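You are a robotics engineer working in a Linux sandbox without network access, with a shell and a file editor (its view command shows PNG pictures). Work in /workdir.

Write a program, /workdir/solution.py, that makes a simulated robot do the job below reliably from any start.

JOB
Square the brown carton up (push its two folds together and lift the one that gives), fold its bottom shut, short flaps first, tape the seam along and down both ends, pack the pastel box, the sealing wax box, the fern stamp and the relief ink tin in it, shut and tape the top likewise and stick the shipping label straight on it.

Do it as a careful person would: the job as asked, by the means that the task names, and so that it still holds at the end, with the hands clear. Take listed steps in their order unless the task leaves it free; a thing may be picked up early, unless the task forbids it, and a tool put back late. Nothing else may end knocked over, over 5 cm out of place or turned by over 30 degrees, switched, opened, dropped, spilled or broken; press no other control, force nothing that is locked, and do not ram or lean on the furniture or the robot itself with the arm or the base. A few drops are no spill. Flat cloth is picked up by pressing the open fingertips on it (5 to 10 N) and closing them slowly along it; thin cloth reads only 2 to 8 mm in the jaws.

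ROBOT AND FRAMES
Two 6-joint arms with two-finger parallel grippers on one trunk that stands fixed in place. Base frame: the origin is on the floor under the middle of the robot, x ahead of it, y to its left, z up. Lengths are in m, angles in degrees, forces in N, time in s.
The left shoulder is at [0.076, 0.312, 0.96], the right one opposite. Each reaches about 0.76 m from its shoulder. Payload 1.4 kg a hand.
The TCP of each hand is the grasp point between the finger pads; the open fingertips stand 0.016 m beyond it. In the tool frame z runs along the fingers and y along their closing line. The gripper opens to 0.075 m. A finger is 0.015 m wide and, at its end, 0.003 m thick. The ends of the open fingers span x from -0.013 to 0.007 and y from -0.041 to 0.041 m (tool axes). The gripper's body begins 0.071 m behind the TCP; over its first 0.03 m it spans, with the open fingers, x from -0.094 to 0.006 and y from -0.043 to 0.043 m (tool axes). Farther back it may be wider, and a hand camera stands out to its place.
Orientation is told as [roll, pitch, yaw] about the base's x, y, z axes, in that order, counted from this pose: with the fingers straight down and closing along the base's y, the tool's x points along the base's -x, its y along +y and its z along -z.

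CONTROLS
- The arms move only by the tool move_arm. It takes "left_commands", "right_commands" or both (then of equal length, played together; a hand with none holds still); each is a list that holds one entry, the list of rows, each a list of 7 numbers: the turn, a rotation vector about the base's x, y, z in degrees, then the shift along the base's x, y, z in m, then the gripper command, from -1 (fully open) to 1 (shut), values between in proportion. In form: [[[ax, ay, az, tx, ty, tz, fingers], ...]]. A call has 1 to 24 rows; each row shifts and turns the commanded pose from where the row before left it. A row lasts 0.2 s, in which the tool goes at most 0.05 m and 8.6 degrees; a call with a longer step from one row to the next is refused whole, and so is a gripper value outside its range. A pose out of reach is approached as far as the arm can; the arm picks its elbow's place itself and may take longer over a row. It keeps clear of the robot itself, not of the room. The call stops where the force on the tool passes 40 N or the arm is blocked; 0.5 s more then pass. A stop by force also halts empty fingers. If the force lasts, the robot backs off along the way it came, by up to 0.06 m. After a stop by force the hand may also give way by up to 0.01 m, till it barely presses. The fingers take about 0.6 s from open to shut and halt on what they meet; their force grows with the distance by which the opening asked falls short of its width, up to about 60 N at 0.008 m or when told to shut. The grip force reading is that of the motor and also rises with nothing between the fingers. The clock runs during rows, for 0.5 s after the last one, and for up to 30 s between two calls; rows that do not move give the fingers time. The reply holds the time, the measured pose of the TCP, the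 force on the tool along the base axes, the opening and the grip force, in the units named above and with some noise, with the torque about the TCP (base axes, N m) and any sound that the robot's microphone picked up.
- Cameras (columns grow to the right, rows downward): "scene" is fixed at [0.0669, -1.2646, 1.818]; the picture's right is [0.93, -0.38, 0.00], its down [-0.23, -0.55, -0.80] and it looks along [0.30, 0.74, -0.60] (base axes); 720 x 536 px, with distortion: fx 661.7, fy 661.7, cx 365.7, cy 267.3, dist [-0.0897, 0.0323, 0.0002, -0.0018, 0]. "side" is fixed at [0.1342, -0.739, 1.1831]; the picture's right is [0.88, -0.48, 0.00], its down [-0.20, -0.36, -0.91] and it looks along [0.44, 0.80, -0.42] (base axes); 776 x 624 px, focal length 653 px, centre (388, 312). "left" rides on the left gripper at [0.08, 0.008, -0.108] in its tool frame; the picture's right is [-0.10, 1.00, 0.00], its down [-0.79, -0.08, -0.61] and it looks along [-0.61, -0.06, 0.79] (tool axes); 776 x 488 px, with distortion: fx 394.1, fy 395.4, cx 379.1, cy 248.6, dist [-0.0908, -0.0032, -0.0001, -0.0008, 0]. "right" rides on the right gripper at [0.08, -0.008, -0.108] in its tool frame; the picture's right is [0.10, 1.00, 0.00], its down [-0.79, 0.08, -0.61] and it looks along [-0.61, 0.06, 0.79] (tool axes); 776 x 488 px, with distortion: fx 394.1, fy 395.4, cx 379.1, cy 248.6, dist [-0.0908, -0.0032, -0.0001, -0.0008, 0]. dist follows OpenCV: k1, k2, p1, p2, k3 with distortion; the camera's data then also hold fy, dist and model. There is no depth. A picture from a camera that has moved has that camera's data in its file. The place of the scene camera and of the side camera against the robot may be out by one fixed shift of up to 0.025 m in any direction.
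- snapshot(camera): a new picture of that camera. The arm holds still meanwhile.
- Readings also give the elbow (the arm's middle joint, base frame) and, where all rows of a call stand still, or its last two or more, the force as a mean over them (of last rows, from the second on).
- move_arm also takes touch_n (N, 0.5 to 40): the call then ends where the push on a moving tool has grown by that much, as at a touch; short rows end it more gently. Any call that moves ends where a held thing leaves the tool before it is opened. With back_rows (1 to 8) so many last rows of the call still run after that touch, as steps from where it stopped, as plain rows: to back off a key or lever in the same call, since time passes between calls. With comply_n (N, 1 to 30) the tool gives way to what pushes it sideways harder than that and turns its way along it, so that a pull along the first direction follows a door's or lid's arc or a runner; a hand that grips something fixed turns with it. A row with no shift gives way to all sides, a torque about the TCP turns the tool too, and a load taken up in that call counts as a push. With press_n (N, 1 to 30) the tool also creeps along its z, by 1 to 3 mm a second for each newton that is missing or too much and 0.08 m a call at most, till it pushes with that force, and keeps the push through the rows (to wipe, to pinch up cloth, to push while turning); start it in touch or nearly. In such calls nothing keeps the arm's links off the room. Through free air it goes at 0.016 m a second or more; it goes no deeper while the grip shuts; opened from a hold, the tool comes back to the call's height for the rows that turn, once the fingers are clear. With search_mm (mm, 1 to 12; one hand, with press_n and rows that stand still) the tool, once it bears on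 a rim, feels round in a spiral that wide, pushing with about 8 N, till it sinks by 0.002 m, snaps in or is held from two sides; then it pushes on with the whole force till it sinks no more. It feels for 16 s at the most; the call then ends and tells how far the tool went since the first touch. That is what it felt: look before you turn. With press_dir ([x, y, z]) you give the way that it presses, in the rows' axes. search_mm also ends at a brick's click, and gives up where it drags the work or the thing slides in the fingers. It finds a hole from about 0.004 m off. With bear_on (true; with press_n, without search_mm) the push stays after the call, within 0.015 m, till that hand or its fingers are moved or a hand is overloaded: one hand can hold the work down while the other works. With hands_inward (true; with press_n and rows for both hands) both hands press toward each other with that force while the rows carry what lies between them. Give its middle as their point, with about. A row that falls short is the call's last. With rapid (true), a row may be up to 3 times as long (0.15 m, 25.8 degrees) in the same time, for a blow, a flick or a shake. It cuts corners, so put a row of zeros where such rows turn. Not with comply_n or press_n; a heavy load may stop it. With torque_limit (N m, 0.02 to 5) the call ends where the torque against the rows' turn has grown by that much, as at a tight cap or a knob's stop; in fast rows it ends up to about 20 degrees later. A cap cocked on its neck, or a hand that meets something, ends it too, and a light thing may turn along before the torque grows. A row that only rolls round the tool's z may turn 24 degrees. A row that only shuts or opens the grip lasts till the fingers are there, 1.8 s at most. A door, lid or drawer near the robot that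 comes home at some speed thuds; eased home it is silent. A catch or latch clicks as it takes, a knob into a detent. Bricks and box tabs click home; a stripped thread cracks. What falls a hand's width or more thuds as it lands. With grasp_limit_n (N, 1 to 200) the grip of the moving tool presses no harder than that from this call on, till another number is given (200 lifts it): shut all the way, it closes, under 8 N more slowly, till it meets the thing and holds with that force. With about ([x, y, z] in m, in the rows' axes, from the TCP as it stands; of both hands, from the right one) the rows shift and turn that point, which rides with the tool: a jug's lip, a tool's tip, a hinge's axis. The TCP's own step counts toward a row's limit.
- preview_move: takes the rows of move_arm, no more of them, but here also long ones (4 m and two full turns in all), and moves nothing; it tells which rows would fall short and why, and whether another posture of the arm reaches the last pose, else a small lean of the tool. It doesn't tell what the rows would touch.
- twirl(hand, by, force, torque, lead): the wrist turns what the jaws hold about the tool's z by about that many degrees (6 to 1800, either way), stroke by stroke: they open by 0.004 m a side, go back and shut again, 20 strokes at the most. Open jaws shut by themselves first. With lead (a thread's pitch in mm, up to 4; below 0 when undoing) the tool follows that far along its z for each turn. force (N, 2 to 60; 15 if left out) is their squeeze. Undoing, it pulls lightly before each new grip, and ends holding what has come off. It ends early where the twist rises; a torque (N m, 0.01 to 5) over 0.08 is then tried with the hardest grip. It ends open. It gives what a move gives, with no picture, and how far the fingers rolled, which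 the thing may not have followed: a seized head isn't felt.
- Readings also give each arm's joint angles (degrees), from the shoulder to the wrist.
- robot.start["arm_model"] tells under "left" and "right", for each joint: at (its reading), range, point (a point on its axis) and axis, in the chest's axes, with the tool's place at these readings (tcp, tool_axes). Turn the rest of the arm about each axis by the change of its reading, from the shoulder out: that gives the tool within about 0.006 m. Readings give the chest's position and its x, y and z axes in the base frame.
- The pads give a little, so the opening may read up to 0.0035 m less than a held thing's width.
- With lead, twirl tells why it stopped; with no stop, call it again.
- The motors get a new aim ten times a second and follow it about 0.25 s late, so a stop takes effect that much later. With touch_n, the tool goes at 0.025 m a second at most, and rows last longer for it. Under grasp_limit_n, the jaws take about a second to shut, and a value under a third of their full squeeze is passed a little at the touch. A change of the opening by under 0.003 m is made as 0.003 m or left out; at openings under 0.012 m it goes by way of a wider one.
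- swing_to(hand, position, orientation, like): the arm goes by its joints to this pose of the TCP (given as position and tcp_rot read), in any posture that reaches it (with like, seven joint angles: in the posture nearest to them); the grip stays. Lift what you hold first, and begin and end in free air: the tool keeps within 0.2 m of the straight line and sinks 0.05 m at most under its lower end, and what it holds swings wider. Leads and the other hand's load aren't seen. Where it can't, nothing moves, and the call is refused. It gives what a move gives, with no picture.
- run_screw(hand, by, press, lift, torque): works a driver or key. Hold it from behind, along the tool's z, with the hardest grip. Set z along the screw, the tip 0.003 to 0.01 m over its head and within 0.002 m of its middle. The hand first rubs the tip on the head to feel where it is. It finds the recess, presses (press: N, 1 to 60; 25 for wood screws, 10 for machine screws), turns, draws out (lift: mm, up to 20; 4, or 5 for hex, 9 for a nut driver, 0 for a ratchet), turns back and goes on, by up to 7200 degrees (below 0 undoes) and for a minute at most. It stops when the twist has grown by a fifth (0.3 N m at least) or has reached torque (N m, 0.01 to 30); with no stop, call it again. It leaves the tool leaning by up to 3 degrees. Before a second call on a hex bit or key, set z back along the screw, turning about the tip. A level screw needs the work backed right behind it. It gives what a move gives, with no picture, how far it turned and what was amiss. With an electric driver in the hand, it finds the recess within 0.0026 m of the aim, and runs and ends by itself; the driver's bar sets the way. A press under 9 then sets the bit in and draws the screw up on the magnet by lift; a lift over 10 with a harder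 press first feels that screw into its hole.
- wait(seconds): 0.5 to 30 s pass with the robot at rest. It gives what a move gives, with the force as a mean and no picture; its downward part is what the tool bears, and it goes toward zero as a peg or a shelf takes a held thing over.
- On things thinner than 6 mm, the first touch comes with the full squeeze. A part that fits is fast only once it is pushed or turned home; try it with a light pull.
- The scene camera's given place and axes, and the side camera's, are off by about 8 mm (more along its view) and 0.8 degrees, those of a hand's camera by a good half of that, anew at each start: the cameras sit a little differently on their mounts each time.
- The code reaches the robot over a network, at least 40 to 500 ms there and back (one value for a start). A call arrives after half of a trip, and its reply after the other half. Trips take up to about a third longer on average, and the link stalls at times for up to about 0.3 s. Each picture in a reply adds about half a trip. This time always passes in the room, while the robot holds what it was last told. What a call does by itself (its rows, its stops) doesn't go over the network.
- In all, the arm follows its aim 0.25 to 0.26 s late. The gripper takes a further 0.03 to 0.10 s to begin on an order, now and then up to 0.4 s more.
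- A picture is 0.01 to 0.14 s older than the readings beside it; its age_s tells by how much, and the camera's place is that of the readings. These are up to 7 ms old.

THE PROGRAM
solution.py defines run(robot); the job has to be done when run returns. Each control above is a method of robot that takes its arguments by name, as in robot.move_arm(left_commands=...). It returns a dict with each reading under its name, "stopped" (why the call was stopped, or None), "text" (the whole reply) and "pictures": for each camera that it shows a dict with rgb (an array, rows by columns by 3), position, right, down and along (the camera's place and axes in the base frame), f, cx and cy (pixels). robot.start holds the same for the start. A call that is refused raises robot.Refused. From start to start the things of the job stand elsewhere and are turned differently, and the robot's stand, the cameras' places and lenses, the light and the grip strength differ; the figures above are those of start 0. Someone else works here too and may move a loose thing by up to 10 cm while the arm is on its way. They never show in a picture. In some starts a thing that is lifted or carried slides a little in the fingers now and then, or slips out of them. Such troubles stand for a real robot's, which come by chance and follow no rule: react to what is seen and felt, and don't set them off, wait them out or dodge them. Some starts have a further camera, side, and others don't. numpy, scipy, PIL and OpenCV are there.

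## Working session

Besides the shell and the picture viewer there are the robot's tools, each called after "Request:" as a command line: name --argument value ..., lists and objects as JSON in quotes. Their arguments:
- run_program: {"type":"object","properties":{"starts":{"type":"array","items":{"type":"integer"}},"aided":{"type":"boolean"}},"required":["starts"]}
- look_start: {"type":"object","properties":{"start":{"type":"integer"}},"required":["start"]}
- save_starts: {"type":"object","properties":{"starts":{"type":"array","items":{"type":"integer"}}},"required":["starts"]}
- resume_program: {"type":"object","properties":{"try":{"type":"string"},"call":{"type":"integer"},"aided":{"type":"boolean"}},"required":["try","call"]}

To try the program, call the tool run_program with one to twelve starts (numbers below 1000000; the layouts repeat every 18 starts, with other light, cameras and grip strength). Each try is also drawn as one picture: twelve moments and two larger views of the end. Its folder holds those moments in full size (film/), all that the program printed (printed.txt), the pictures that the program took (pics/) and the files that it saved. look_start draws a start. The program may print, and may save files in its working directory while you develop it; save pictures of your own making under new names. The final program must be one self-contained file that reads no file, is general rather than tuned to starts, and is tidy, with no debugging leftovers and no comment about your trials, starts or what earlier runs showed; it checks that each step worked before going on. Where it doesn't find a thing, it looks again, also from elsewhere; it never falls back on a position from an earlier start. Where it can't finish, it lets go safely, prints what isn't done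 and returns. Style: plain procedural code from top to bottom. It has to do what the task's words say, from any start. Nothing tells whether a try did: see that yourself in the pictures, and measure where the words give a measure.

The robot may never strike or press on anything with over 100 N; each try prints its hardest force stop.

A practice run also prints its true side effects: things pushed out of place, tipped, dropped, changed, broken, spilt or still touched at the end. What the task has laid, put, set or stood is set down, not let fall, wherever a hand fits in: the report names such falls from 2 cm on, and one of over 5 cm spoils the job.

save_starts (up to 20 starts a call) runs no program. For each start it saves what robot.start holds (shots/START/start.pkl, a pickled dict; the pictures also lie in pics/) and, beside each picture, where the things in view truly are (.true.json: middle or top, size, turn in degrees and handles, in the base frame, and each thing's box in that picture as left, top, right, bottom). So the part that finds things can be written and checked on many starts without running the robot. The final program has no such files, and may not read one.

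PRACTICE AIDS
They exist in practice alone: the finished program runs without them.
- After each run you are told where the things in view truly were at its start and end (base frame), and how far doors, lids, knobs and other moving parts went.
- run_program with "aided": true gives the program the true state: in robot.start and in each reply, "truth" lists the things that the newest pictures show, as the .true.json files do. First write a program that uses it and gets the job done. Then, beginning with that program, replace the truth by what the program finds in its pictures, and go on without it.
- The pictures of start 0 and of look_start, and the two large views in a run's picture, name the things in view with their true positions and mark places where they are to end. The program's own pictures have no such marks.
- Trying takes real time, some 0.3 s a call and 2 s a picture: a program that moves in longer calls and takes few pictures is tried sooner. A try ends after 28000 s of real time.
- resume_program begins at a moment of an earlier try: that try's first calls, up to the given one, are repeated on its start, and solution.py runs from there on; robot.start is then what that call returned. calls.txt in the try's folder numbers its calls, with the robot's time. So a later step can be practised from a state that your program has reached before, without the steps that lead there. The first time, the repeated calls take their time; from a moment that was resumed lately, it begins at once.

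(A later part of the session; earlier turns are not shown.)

```bash
cd /workdir; wc -l p/*.py; cat p/1_motion.py
```

```text
   463 p/1_motion.py
   354 p/2_vision.py
   259 p/3_finding.py
   151 p/4_goods.py
   420 p/5_carton.py
   245 p/6_tape.py
   160 p/7_pack.py
    91 p/8_run.py
    99 p/9_dev.py
  2242 total
"""Makes up a carton, packs it, tapes it shut and labels it, with two soft arms.

Lengths are in m, angles in degrees, forces in N.  A pose is (position, rotation matrix) and may carry a
third entry, the force that the hand is to exert.  A spot is (x, y, yaw) on the table.  Most helpers take
stacks of their arguments too, so that many candidates can be rated at once.
"""
import itertools
import re
from functools import partial
from types import SimpleNamespace

import cv2
import numpy as np
from scipy.optimize import least_squares
from scipy.spatial.transform import Rotation

X, Y, Z = np.eye(3)
ZERO = np.zeros(3)
TABLE = 0.72
SIDE = {"left": 1, "right": -1}
OTHER = {"left": "right", "right": "left"}
g = SimpleNamespace()  # the robot, its last reply and all that is known of the scene


class Trouble(Exception):
    """A step did not work."""


# ---------------------------------------------------------------- geometry

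SKEW = np.array([np.cross(np.eye(3), axis).ravel() for axis in np.eye(3)])
DOWN = np.diag([-1.0, 1.0, -1.0])


def sind(a):
    return np.sin(np.radians(a))


def cosd(a):
    return np.cos(np.radians(a))


def wrap(a, period=360):
    return (a + period / 2) % period - period / 2


def vector(x, y, z):
    return np.stack(np.broadcast_arrays(x, y, z), -1).astype(float)


def norm(v):
    return np.linalg.norm(v, axis=-1)


def unit(v):
    return v / norm(v)[..., None]


def azimuth(v):
    return np.degrees(np.arctan2(v[..., 1], v[..., 0]))


def rot(v):
    """Rotation matrix of a rotation vector."""
    v = np.radians(v)
    a, k = norm(v)[..., None, None] / np.pi, (v @ SKEW).reshape(v.shape[:-1] + (3, 3))
    return np.eye(3) + np.sinc(a) * k + 0.5 * np.sinc(a / 2) ** 2 * k @ k


def about(axis, angle):
    return rot(np.multiply.outer(angle, axis))


def rotvec(R):
    return Rotation.from_matrix(R).as_rotvec(degrees=True)


def apply(R, v):
    return (R @ np.asarray(v, float)[..., None])[..., 0]


def axes(z, y):
    z = unit(z)
    y = unit(y - z * (y * z).sum(-1)[..., None])
    return np.stack([np.cross(y, z), y, z], -1)


def leaning(heading, lean, roll=0):
    """The tool pointing toward a heading, leaning from the vertical; roll 0 has the camera underneath."""
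    return about(Z, heading) @ about(-Y, lean) @ DOWN @ about(-Z, roll)


def with_point(P, R, point=(0, 0, 0.016), push=ZERO):
    """The pose that brings a point of the tool, as a rule the fingertips, to P."""
    return P - apply(R, point), R, push


def origin(spot):
    return np.asarray(spot) * [1, 1, 0] + TABLE * Z


def place(spot, pose):
    """A pose given in the frame of a spot, in the base frame."""
    T = about(Z, np.asarray(spot)[..., 2])
    p, R = origin(spot) + apply(T, pose[0]), T @ pose[1]
    shape = np.broadcast_shapes(p.shape[:-1], R.shape[:-2])
    push = apply(T, pose[2] if len(pose) > 2 else ZERO)
    return np.broadcast_to(p, shape + (3,)), np.broadcast_to(R, shape + (3, 3)), push


def raised(pose, height):
    return pose[0] + height * Z, pose[1]


def at(spot, point):
    return origin(spot) + apply(about(Z, np.asarray(spot)[..., 2]), point)


def beside(spot, x, y, turn=0):
    """A spot given in the frame of another."""
    return at(spot, vector(x, y, 0)) * [1, 1, 0] + vector(0, 0, np.asarray(spot)[..., 2] + turn)


def within(spot, P):
    return (P - origin(spot)) @ about(Z, spot[2])


def block(spot, middle, half):
    """A solid, (middle, axes, half sizes), that stands square in the frame of a spot."""
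    return at(spot, middle), about(Z, spot[2]), np.array(half)


def distance(P, solids):
    """Signed distance of points from the nearest solid."""
    best = np.full(P.shape[:-1], 1.0)
    for middle, R, half in solids:
        d = np.abs((P - middle) @ R) - half
        best = np.minimum(best, norm(np.maximum(d, 0)) + np.minimum(d.max(-1), 0))
    return best


# ---------------------------------------------------------------- the arms

LOW = np.array([-148, -88, 44, -88, 2, -118.0])
HIGH = np.array([173, 118, 175, 88, 178, 118.0])
STIFFNESS = np.array([80, 80, 80, 10, 10, 10.0])  # N m per radian
FRICTION = np.array([0.25, 0.85, 0.5, 0.62, 0.52, 0.4])  # how far each joint trails its aim
LIFTS = [(0, 0, 0), (7, 0, 0), (14, 0, 0), (24, 0, 0), (0, 12, 0), (0, 0, 25), (14, 14, 0), (14, 0, 30), (0, 25, 25),
         (38, 0, 0), (25, 25, 15)]  # turns of shoulder, elbow and wrist that raise the hand
EMPTY = (0, ZERO, 0.014 * Z)  # a hand's load: weight, centre of gravity, working point
FINGER_BALLS = np.array([(0, 0.001, 0.011, 0.006), (-0.004, 0.002, -0.004, 0.009), (-0.012, 0.002, -0.025, 0.016),
                         (-0.035, 0, -0.05, 0.024)])  # x, y from the pad, z, radius
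HAND_BALLS = np.array([
    (-0.07, 0, -0.065, 0.03), (-0.02, 0.02, -0.08, 0.03), (-0.02, -0.02, -0.08, 0.03), (-0.068, 0.02, -0.085, 0.03),
    (-0.068, -0.02, -0.085, 0.03), (-0.044, 0, -0.125, 0.035), (-0.044, 0, -0.166, 0.04),
    (0.03, 0, -0.118, 0.015), (0.085, 0.012, -0.113, 0.022), (0.085, -0.012, -0.113, 0.022)])
KNEE = np.r_[np.zeros(6), 0.05, 0.037, 0.025, 0.012, 0]  # how far the forearm stands out from the line of its joints
TRUNK = [(np.array([0.02, 0, 0.86]), np.eye(3), np.array([0.142, 0.42, 0.034])),
         (np.array([-0.02, 0, 1.0]), np.eye(3), np.array([0.06, 0.06, 0.6]))]


def shoulder(hand):
    return np.array([0.06, 0.3 * SIDE[hand], 0.96])


def inverse(hand, p, R):
    """Joint angles of the ideal arm for a pose."""
    s, z = -SIDE[hand], R[..., 2]
    wrist = p - 0.1664 * z - 0.044 * R[..., 0] - shoulder(hand)
    out = unit(wrist * [1, 1, 0])
    swing = np.arcsin(np.clip(out[..., 0] * z[..., 1] - out[..., 1] * z[..., 0], -1, 1))
    pitch = np.arctan2(-z[..., 2], (z * out).sum(-1))
    under = -np.sin(pitch)[..., None] * out - np.cos(pitch)[..., None] * Z
    roll = np.arctan2(-(R[..., 1] * under).sum(-1), (R[..., 0] * under).sum(-1))
    r = norm(wrist[..., :2]) - 0.074 * np.cos(pitch) - 0.02
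    h = wrist[..., 2] + 0.074 * np.sin(pitch)
    upper, fore = 0.264, np.hypot(0.245, 0.06)
    bend = np.arccos(np.clip((r * r + h * h - upper ** 2 - fore ** 2) / (2 * upper * fore), -1, 1))
    q2 = np.arctan2(r, h) - np.arctan2(fore * np.sin(bend), upper + fore * np.cos(bend))
    q3 = bend + np.arctan2(0.06, 0.245)
    q = [s * np.radians(azimuth(out)), q2, q3, pitch - q2 - q3 + np.pi / 2, np.pi / 2 - s * swing, s * roll]
    return np.degrees(np.stack(q, -1))


def forward(hand, q):
    """Pose of the ideal arm's tool, and the place and the axis of each joint."""
    s = -SIDE[hand]
    spins = np.array([s * Z, Y, Y, Y, -s * Z, s * X])
    links = [(0.02, 0, 0), (0, 0, 0.264), (0.245, 0, 0.06), (0.074, 0, 0), ZERO, (0.1664, 0, -0.044)]
    turns = rot(spins * (q - [0, 0, 90, 0, 90, 0])[..., None])
    p, R, places, pins = shoulder(hand) + 0 * q[..., :3], np.eye(3), [], []
    for i in range(6):
        R = R @ turns[..., i, :, :]
        places.append(p)
        pins.append(R @ spins[i])
        p = p + R @ links[i]
    return p, R @ np.c_[-Z, Y, X], np.stack(places, -2), np.stack(pins, -2)


def joint_error(arm, q, weight=0):
    """True less read joint angles: fixed offsets, and the give of three joints under the arm's weight."""
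    slope = q[..., 1] + q[..., 2] - 90
    wrist = (1.3 + 0.24 * weight) * cosd(slope + q[..., 3])
    elbow = wrist + (20 + weight) * (0.245 * cosd(slope) + 0.06 * sind(slope))
    upper = elbow + (32 + weight) * 0.264 * sind(q[..., 1])
    return arm["offset"] + np.stack([upper - 8, elbow - 5, wrist], -1) * arm["give"] @ np.eye(6)[1:4]


def joints_for(hand, p, R, *_):
    """What the joints read when the tool is truly at a pose."""
    arm = g.arm[hand]
    q = inverse(hand, p - arm["shift"], R)
    return q - joint_error(arm, q - arm["offset"], g.load[hand][0])


def pose_of(hand, q):
    """The tool's true pose when the joints read q."""
    p, R, _, _ = forward(hand, q + joint_error(g.arm[hand], q, g.load[hand][0]))
    return p + g.arm[hand]["shift"], R


def slack(q):
    """Degrees left to the nearest joint limit."""
    return np.minimum((q - LOW) * [1, 1, 0.7, 1, 1, 1], HIGH - q).min(-1)


def ease(hand, pose):
    return slack(joints_for(hand, *pose))


def read_pose(hand):
    R = Rotation.from_euler("xyz", g.reply[hand + "_tcp_rot"], degrees=True).as_matrix()
    return np.array(g.reply[hand + "_position"]), R @ DOWN


def joints(hand):
    return inverse(hand, *read_pose(hand))


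def measured(hand):
    return pose_of(hand, joints(hand))


def point_of(hand, point=(0, 0, 0.016)):
    p, R = measured(hand)
    return p + R @ point


def opening(hand):
    return g.reply[hand + "_grip_width"]


def lever(hand, q, point):
    """Joint torques per newton of force at a point of the tool."""
    p, R, places, pins = forward(hand, q)
    return np.cross(pins, p + R @ point - places)


def force(hand):
    """The force that the hand exerts at its working point, reckoned from how far the joints give."""
    q = joints(hand)
    weight, middle, point = g.load[hand]
    give = np.radians(inverse(hand, *g.command[hand]) - q - 0.7 * FRICTION * g.way[hand])
    torque = give * STIFFNESS - weight * lever(hand, q, middle)[:, 2]
    trust = 1 / (FRICTION * STIFFNESS)
    return np.linalg.lstsq(lever(hand, q, point) * trust[:, None], torque * trust, rcond=None)[0]


def balls(hand, pose, width=None):
    """The arm, the fingers, the hand and what it carries as balls: their middles and their radii."""
    p, R, shift = pose[0], pose[1], g.arm[hand]["shift"]
    finger = FINGER_BALLS + [0, (g.jaws[hand] if width is None else width) / 2, 0, 0]
    held = np.vstack([finger, finger * [1, -1, 1, 1], HAND_BALLS, g.carried[hand]])
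    _, _, places, pins = forward(hand, inverse(hand, p - shift, R))
    share = np.maximum(0, 1 - np.abs(np.linspace(1, 3, 11)[:, None] - np.arange(6)))
    knee = np.cross(unit(places[..., 3:4, :] - places[..., 2:3, :]), pins[..., 2:3, :])
    middles = [share @ places + shift + KNEE[:, None] * knee, p[..., None, :] + held[:, :3] @ np.swapaxes(R, -1, -2)]
    return np.concatenate(middles, -2), np.r_[np.full(11, 0.045), held[:, 3]]


def apart(a, b):
    return (norm(a[0][..., :, None, :] - b[0][..., None, :, :]) - a[1][:, None] - b[1]).min((-1, -2))


def clearance(hand, pose, solids, other=None, touched=(), width=None):
    """Least gap between an arm and the solids, the trunk, itself and the balls of the other arm.

    The fingers may meet the touched solids, and the rest may come close to them.
    """
    P, r = balls(hand, pose, width)
    gaps = [(distance(P, solids) - r).min(-1),
            np.delete(distance(P, touched) - r, np.s_[11:19], -1).min(-1) + 0.008,
            (distance(P, TRUNK) - r - np.clip(0.06 - 1.5 * r, -0.005, 0.013))[..., 5:].min(-1),
            apart((P[..., :5, :], r[:5]), (P[..., 19:, :], r[19:])) - 0.015]
    return np.min(gaps + ([] if other is None else [apart((P, r), other)]), 0)


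def rate(moments, solids, touched=(), width=None):
    """How well moments, each with a pose for one hand or both, suit the arms: up to 10, under 0 not at all."""
    score = 10
    for moment in moments:
        for hand, pose in moment.items():
            other = balls("right", moment["right"], width) if hand == "left" and "right" in moment else None
            gap = clearance(hand, pose, solids, other, touched, width)
            score = np.minimum(score, np.minimum(ease(hand, pose) - 2, 500 * (gap - 0.002)))
    return score


def options(*ranges):
    """All combinations of values, as one array for each range."""
    return np.array(list(itertools.product(*ranges)), float).T


# ---------------------------------------------------------------- moving

def aim(hand, p, R, push):
    """The command under which the soft arm comes to a pose and pushes there with a force."""
    q = joints_for(hand, p, R)
    weight, middle, point = g.load[hand]
    g.way[hand] = np.clip(g.way[hand] + (q - g.q[hand]) / 0.12, -1, 1)
    g.trim[hand] = g.trim[hand] * np.exp(-np.abs(q - g.q[hand]).max() / 15)
    g.q[hand] = q
    torque = weight * lever(hand, q, middle)[:, 2] + lever(hand, q, point) @ push
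    q = q + np.degrees(torque / STIFFNESS) + g.trim[hand] + FRICTION * g.way[hand]
    return forward(hand, np.clip(q, LOW + [1, 1, -6, 1, 1, 1], HIGH - 1))[:2]


def send(commands, **options):
    """Plays lists of commanded poses, one list a hand."""
    rows = {hand: [] for hand in commands}
    for poses in zip(*commands.values()):
        steps = [np.r_[rotvec(R @ g.command[hand][1].T), p - g.command[hand][0]]
                 for hand, (p, R) in zip(commands, poses)]
        parts = 1 + int(max(max(norm(step[:3]) / 8.4, norm(step[3:]) / 0.048) for step in steps))
        for hand, step, pose in zip(commands, steps, poses):
            rows[hand] += [[*map(float, step / parts), float(1 - g.jaws[hand] / 0.0375)]] * parts
            g.command[hand] = pose
    for i in range(0, len(rows[hand]), 24):
        g.reply = g.robot.move_arm(**{hand + "_commands": [rows[hand][i:i + 24]] for hand in rows}, **options)
        text = g.reply["text"]
        g.heard += re.findall(r"\b(?:rip|snap)\b", text)
        g.astray |= {hand for hand in rows if hand + " hand out of reach" in text}
        misses = re.findall(r"short by ([\d.]+) m and ([\d.]+) degrees", text)
        if g.reply["stopped"] or any(float(shift) > 0.012 or float(turn) > 5 for shift, turn in misses):
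            g.astray |= set(rows)
            for hand in rows:
                g.command[hand], g.want[hand], g.q[hand] = read_pose(hand), (*measured(hand), ZERO), joints(hand)
            raise Trouble("an arm fell short of its way: " + str(g.reply["stopped"] or "out of reach"))


def go(left=None, right=None, step=0.04, turn=7.0, rows=1, by_joints=False, jaws=None, **options):
    """Moves one hand or both through a pose or a list of poses, with the jaws at the given openings."""
    paths = {hand: path if isinstance(path, list) else [path]
             for hand, path in (("left", left), ("right", right)) if path is not None}
    for hand in jaws or {}:
        paths.setdefault(hand, [g.want[hand]] * max(map(len, paths.values()), default=1))
    if min(ease(hand, pose) for hand in paths for pose in paths[hand]) < -6:
        raise Trouble("a pose is out of reach")
    g.jaws.update(jaws or {})
    commands = {hand: [] for hand in paths}
    for goals in zip(*paths.values()):
        legs = [(hand, g.want[hand], (*goal, ZERO)[:3]) for hand, goal in zip(paths, goals)]
        count = max(max(norm(rotvec(b[1] @ a[1].T)) / turn, norm(b[0] - a[0]) / step) for _, a, b in legs)
        count = max(rows, int(np.ceil(count - 1e-6)))
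        for hand, a, b in legs:
            spin, qa, qb = rotvec(b[1] @ a[1].T), joints_for(hand, *a), joints_for(hand, *b)
            for s in np.arange(1, count + 1) / count:
                straight = a[0] + s * (b[0] - a[0]), rot(s * spin) @ a[1]
                pose = pose_of(hand, qa + s * (qb - qa)) if by_joints else straight
                commands[hand].append(aim(hand, *pose, a[2] + s * (b[2] - a[2])))
            g.want[hand] = b
    send(commands, **options)


def settle(*hands, within=0.002):
    """Trims the aim of hands in free air till they are where they should be."""
    for _ in range(3):
        off = [hand for hand in hands if norm(measured(hand)[0] - g.want[hand][0]) > within]
        if not off:
            return
        for hand in off:
            error = g.q[hand] - joints(hand)
            large = np.abs(error) > 0.1
            g.trim[hand] = g.trim[hand] + large * np.where(error * g.way[hand] > 0, error, error / 2)
            g.way[hand] = np.where(large, np.sign(error), g.way[hand])
        go(**{hand: g.want[hand] for hand in off})


def rejoin(hand):
    """After a row has fallen short, the commanded pose is unknown: in free air this makes it known again."""
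    g.command[hand] = p, R = read_pose(hand)
    angles = Rotation.from_matrix(R @ DOWN).as_euler("xyz", degrees=True)
    try:
        g.reply = g.robot.swing_to(hand=hand, position=p.tolist(), orientation=angles.tolist(),
                                   like=list(g.reply[hand + "_joint angles"]))
        g.astray.remove(hand)
    except g.robot.Refused:
        g.command[hand] = forward(hand, joints(hand) + 0.7 * FRICTION * g.way[hand])[:2]
    g.trim[hand] = np.zeros(6)
    go(**{hand: g.want[hand]})


def back_off(hand, reach=0.06, solids=None, other=None):
    """Draws a hand out of the work along the freest straight way."""
    p, R = g.want[hand][:2]
    ways = reach * unit(options(*[(-1, -0.5, 0, 0.5, 1)] * 2, (0.15, 0.6, 1.5)).T)
    poses = p + ways[:, None] * np.linspace(0.25, 1, 4)[:, None], R
    other = balls(OTHER[hand], other or measured(OTHER[hand]))
    gaps = np.array([clearance(hand, poses, [solid], other) for solid in solids or everything()])
    score = np.minimum(gaps, 0.03).sum((0, 2)) + 2 * np.minimum(gaps.min(0), 0.01).sum(1)
    score += 0.02 * np.minimum(ease(hand, poses), 2).min(1) + 0.1 * ways @ (Z - R[:, 2])
    go(**{hand: (p + ways[score.argmax()], R)}, step=0.02)


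def route(hand, goal, solids, other):
    """The safest way by the joints to a pose: (gap that it lacks, poses on the way)."""
    ends = joints_for(hand, *g.want[hand]), joints_for(hand, *goal)
    times = np.r_[np.linspace(0, 1, 7), np.linspace(1, 2, 24), np.linspace(2, 3, 7)]
    for count in (1, 4, len(LIFTS)):
        lifts = np.array(list(itertools.product(LIFTS[:count], repeat=2)))
        corners = np.repeat([np.repeat(ends, 2, 0)], len(lifts), 0)
        corners[:, 1:3, 1:4] = np.maximum(corners[:, 1:3, 1:4] - lifts, LOW[1:4] + 3)
        p, R = pose_of(hand, np.maximum(0, 1 - np.abs(times[:, None] - np.arange(4))) @ corners)
        gap = clearance(hand, (p, R), solids, other)
        need = np.minimum(gap[0, 0] + 0.15 * norm(p - p[0, 0]), gap[0, -1] + 0.15 * norm(p - p[0, -1])) - 0.004
        lack = np.maximum(np.minimum(need, 0.035) - gap, 0).max(1)
        best = np.argmin(lack + 1e-5 * lifts.sum((1, 2)))
        if lack[best] < 0.001:
            break
    return lack[best], [pose_of(hand, q) for q in corners[best, 1:3]] + [goal]


def travel(jaws=None, **goals):
    """Takes hands to poses through free air, over all that stands on the table, one after the other."""
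    solids = everything()
    plans = []
    for order in itertools.permutations(goals):
        poses, ways = dict(g.want), []
        for hand in order:
            ways.append((hand, *route(hand, goals[hand], solids, balls(OTHER[hand], poses[OTHER[hand]]))))
            poses[hand] = goals[hand]
        plans.append(ways)
    for hand, _, path in min(plans, key=lambda ways: max(way[1] for way in ways)):
        if norm(path[0][0] - g.want[hand][0]) > 0.002:
            go(**{hand: path[:1]}, by_joints=True)
        go(**{hand: path[1:]}, by_joints=True, jaws={hand: (jaws or g.jaws).get(hand, g.jaws[hand])})
        if hand in g.astray:
            rejoin(hand)


def begin(robot):
    g.robot, g.reply = robot, robot.start
    g.arm = {hand: {"offset": np.zeros(6), "give": np.array([0.1, 0.15, 0.15]), "shift": ZERO,
                    "mount": np.zeros(6)} for hand in SIDE}
    g.load, g.carried = dict.fromkeys(SIDE, EMPTY), dict.fromkeys(SIDE, np.zeros((0, 4)))
    g.command = {hand: read_pose(hand) for hand in SIDE}
    g.want = {hand: (*measured(hand), ZERO) for hand in SIDE}
    g.q, g.jaws = {hand: joints(hand) for hand in SIDE}, dict.fromkeys(SIDE, 0.075)
    g.way, g.trim = dict.fromkeys(SIDE, np.zeros(6)), dict.fromkeys(SIDE, np.zeros(6))
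    g.scene_error, g.cast = np.zeros(6), {}
    g.table = g.board = g.carton = g.gun = g.grip = g.held = g.feeder = g.label = None
    g.goods, g.astray, g.heard = {}, set(), []
```

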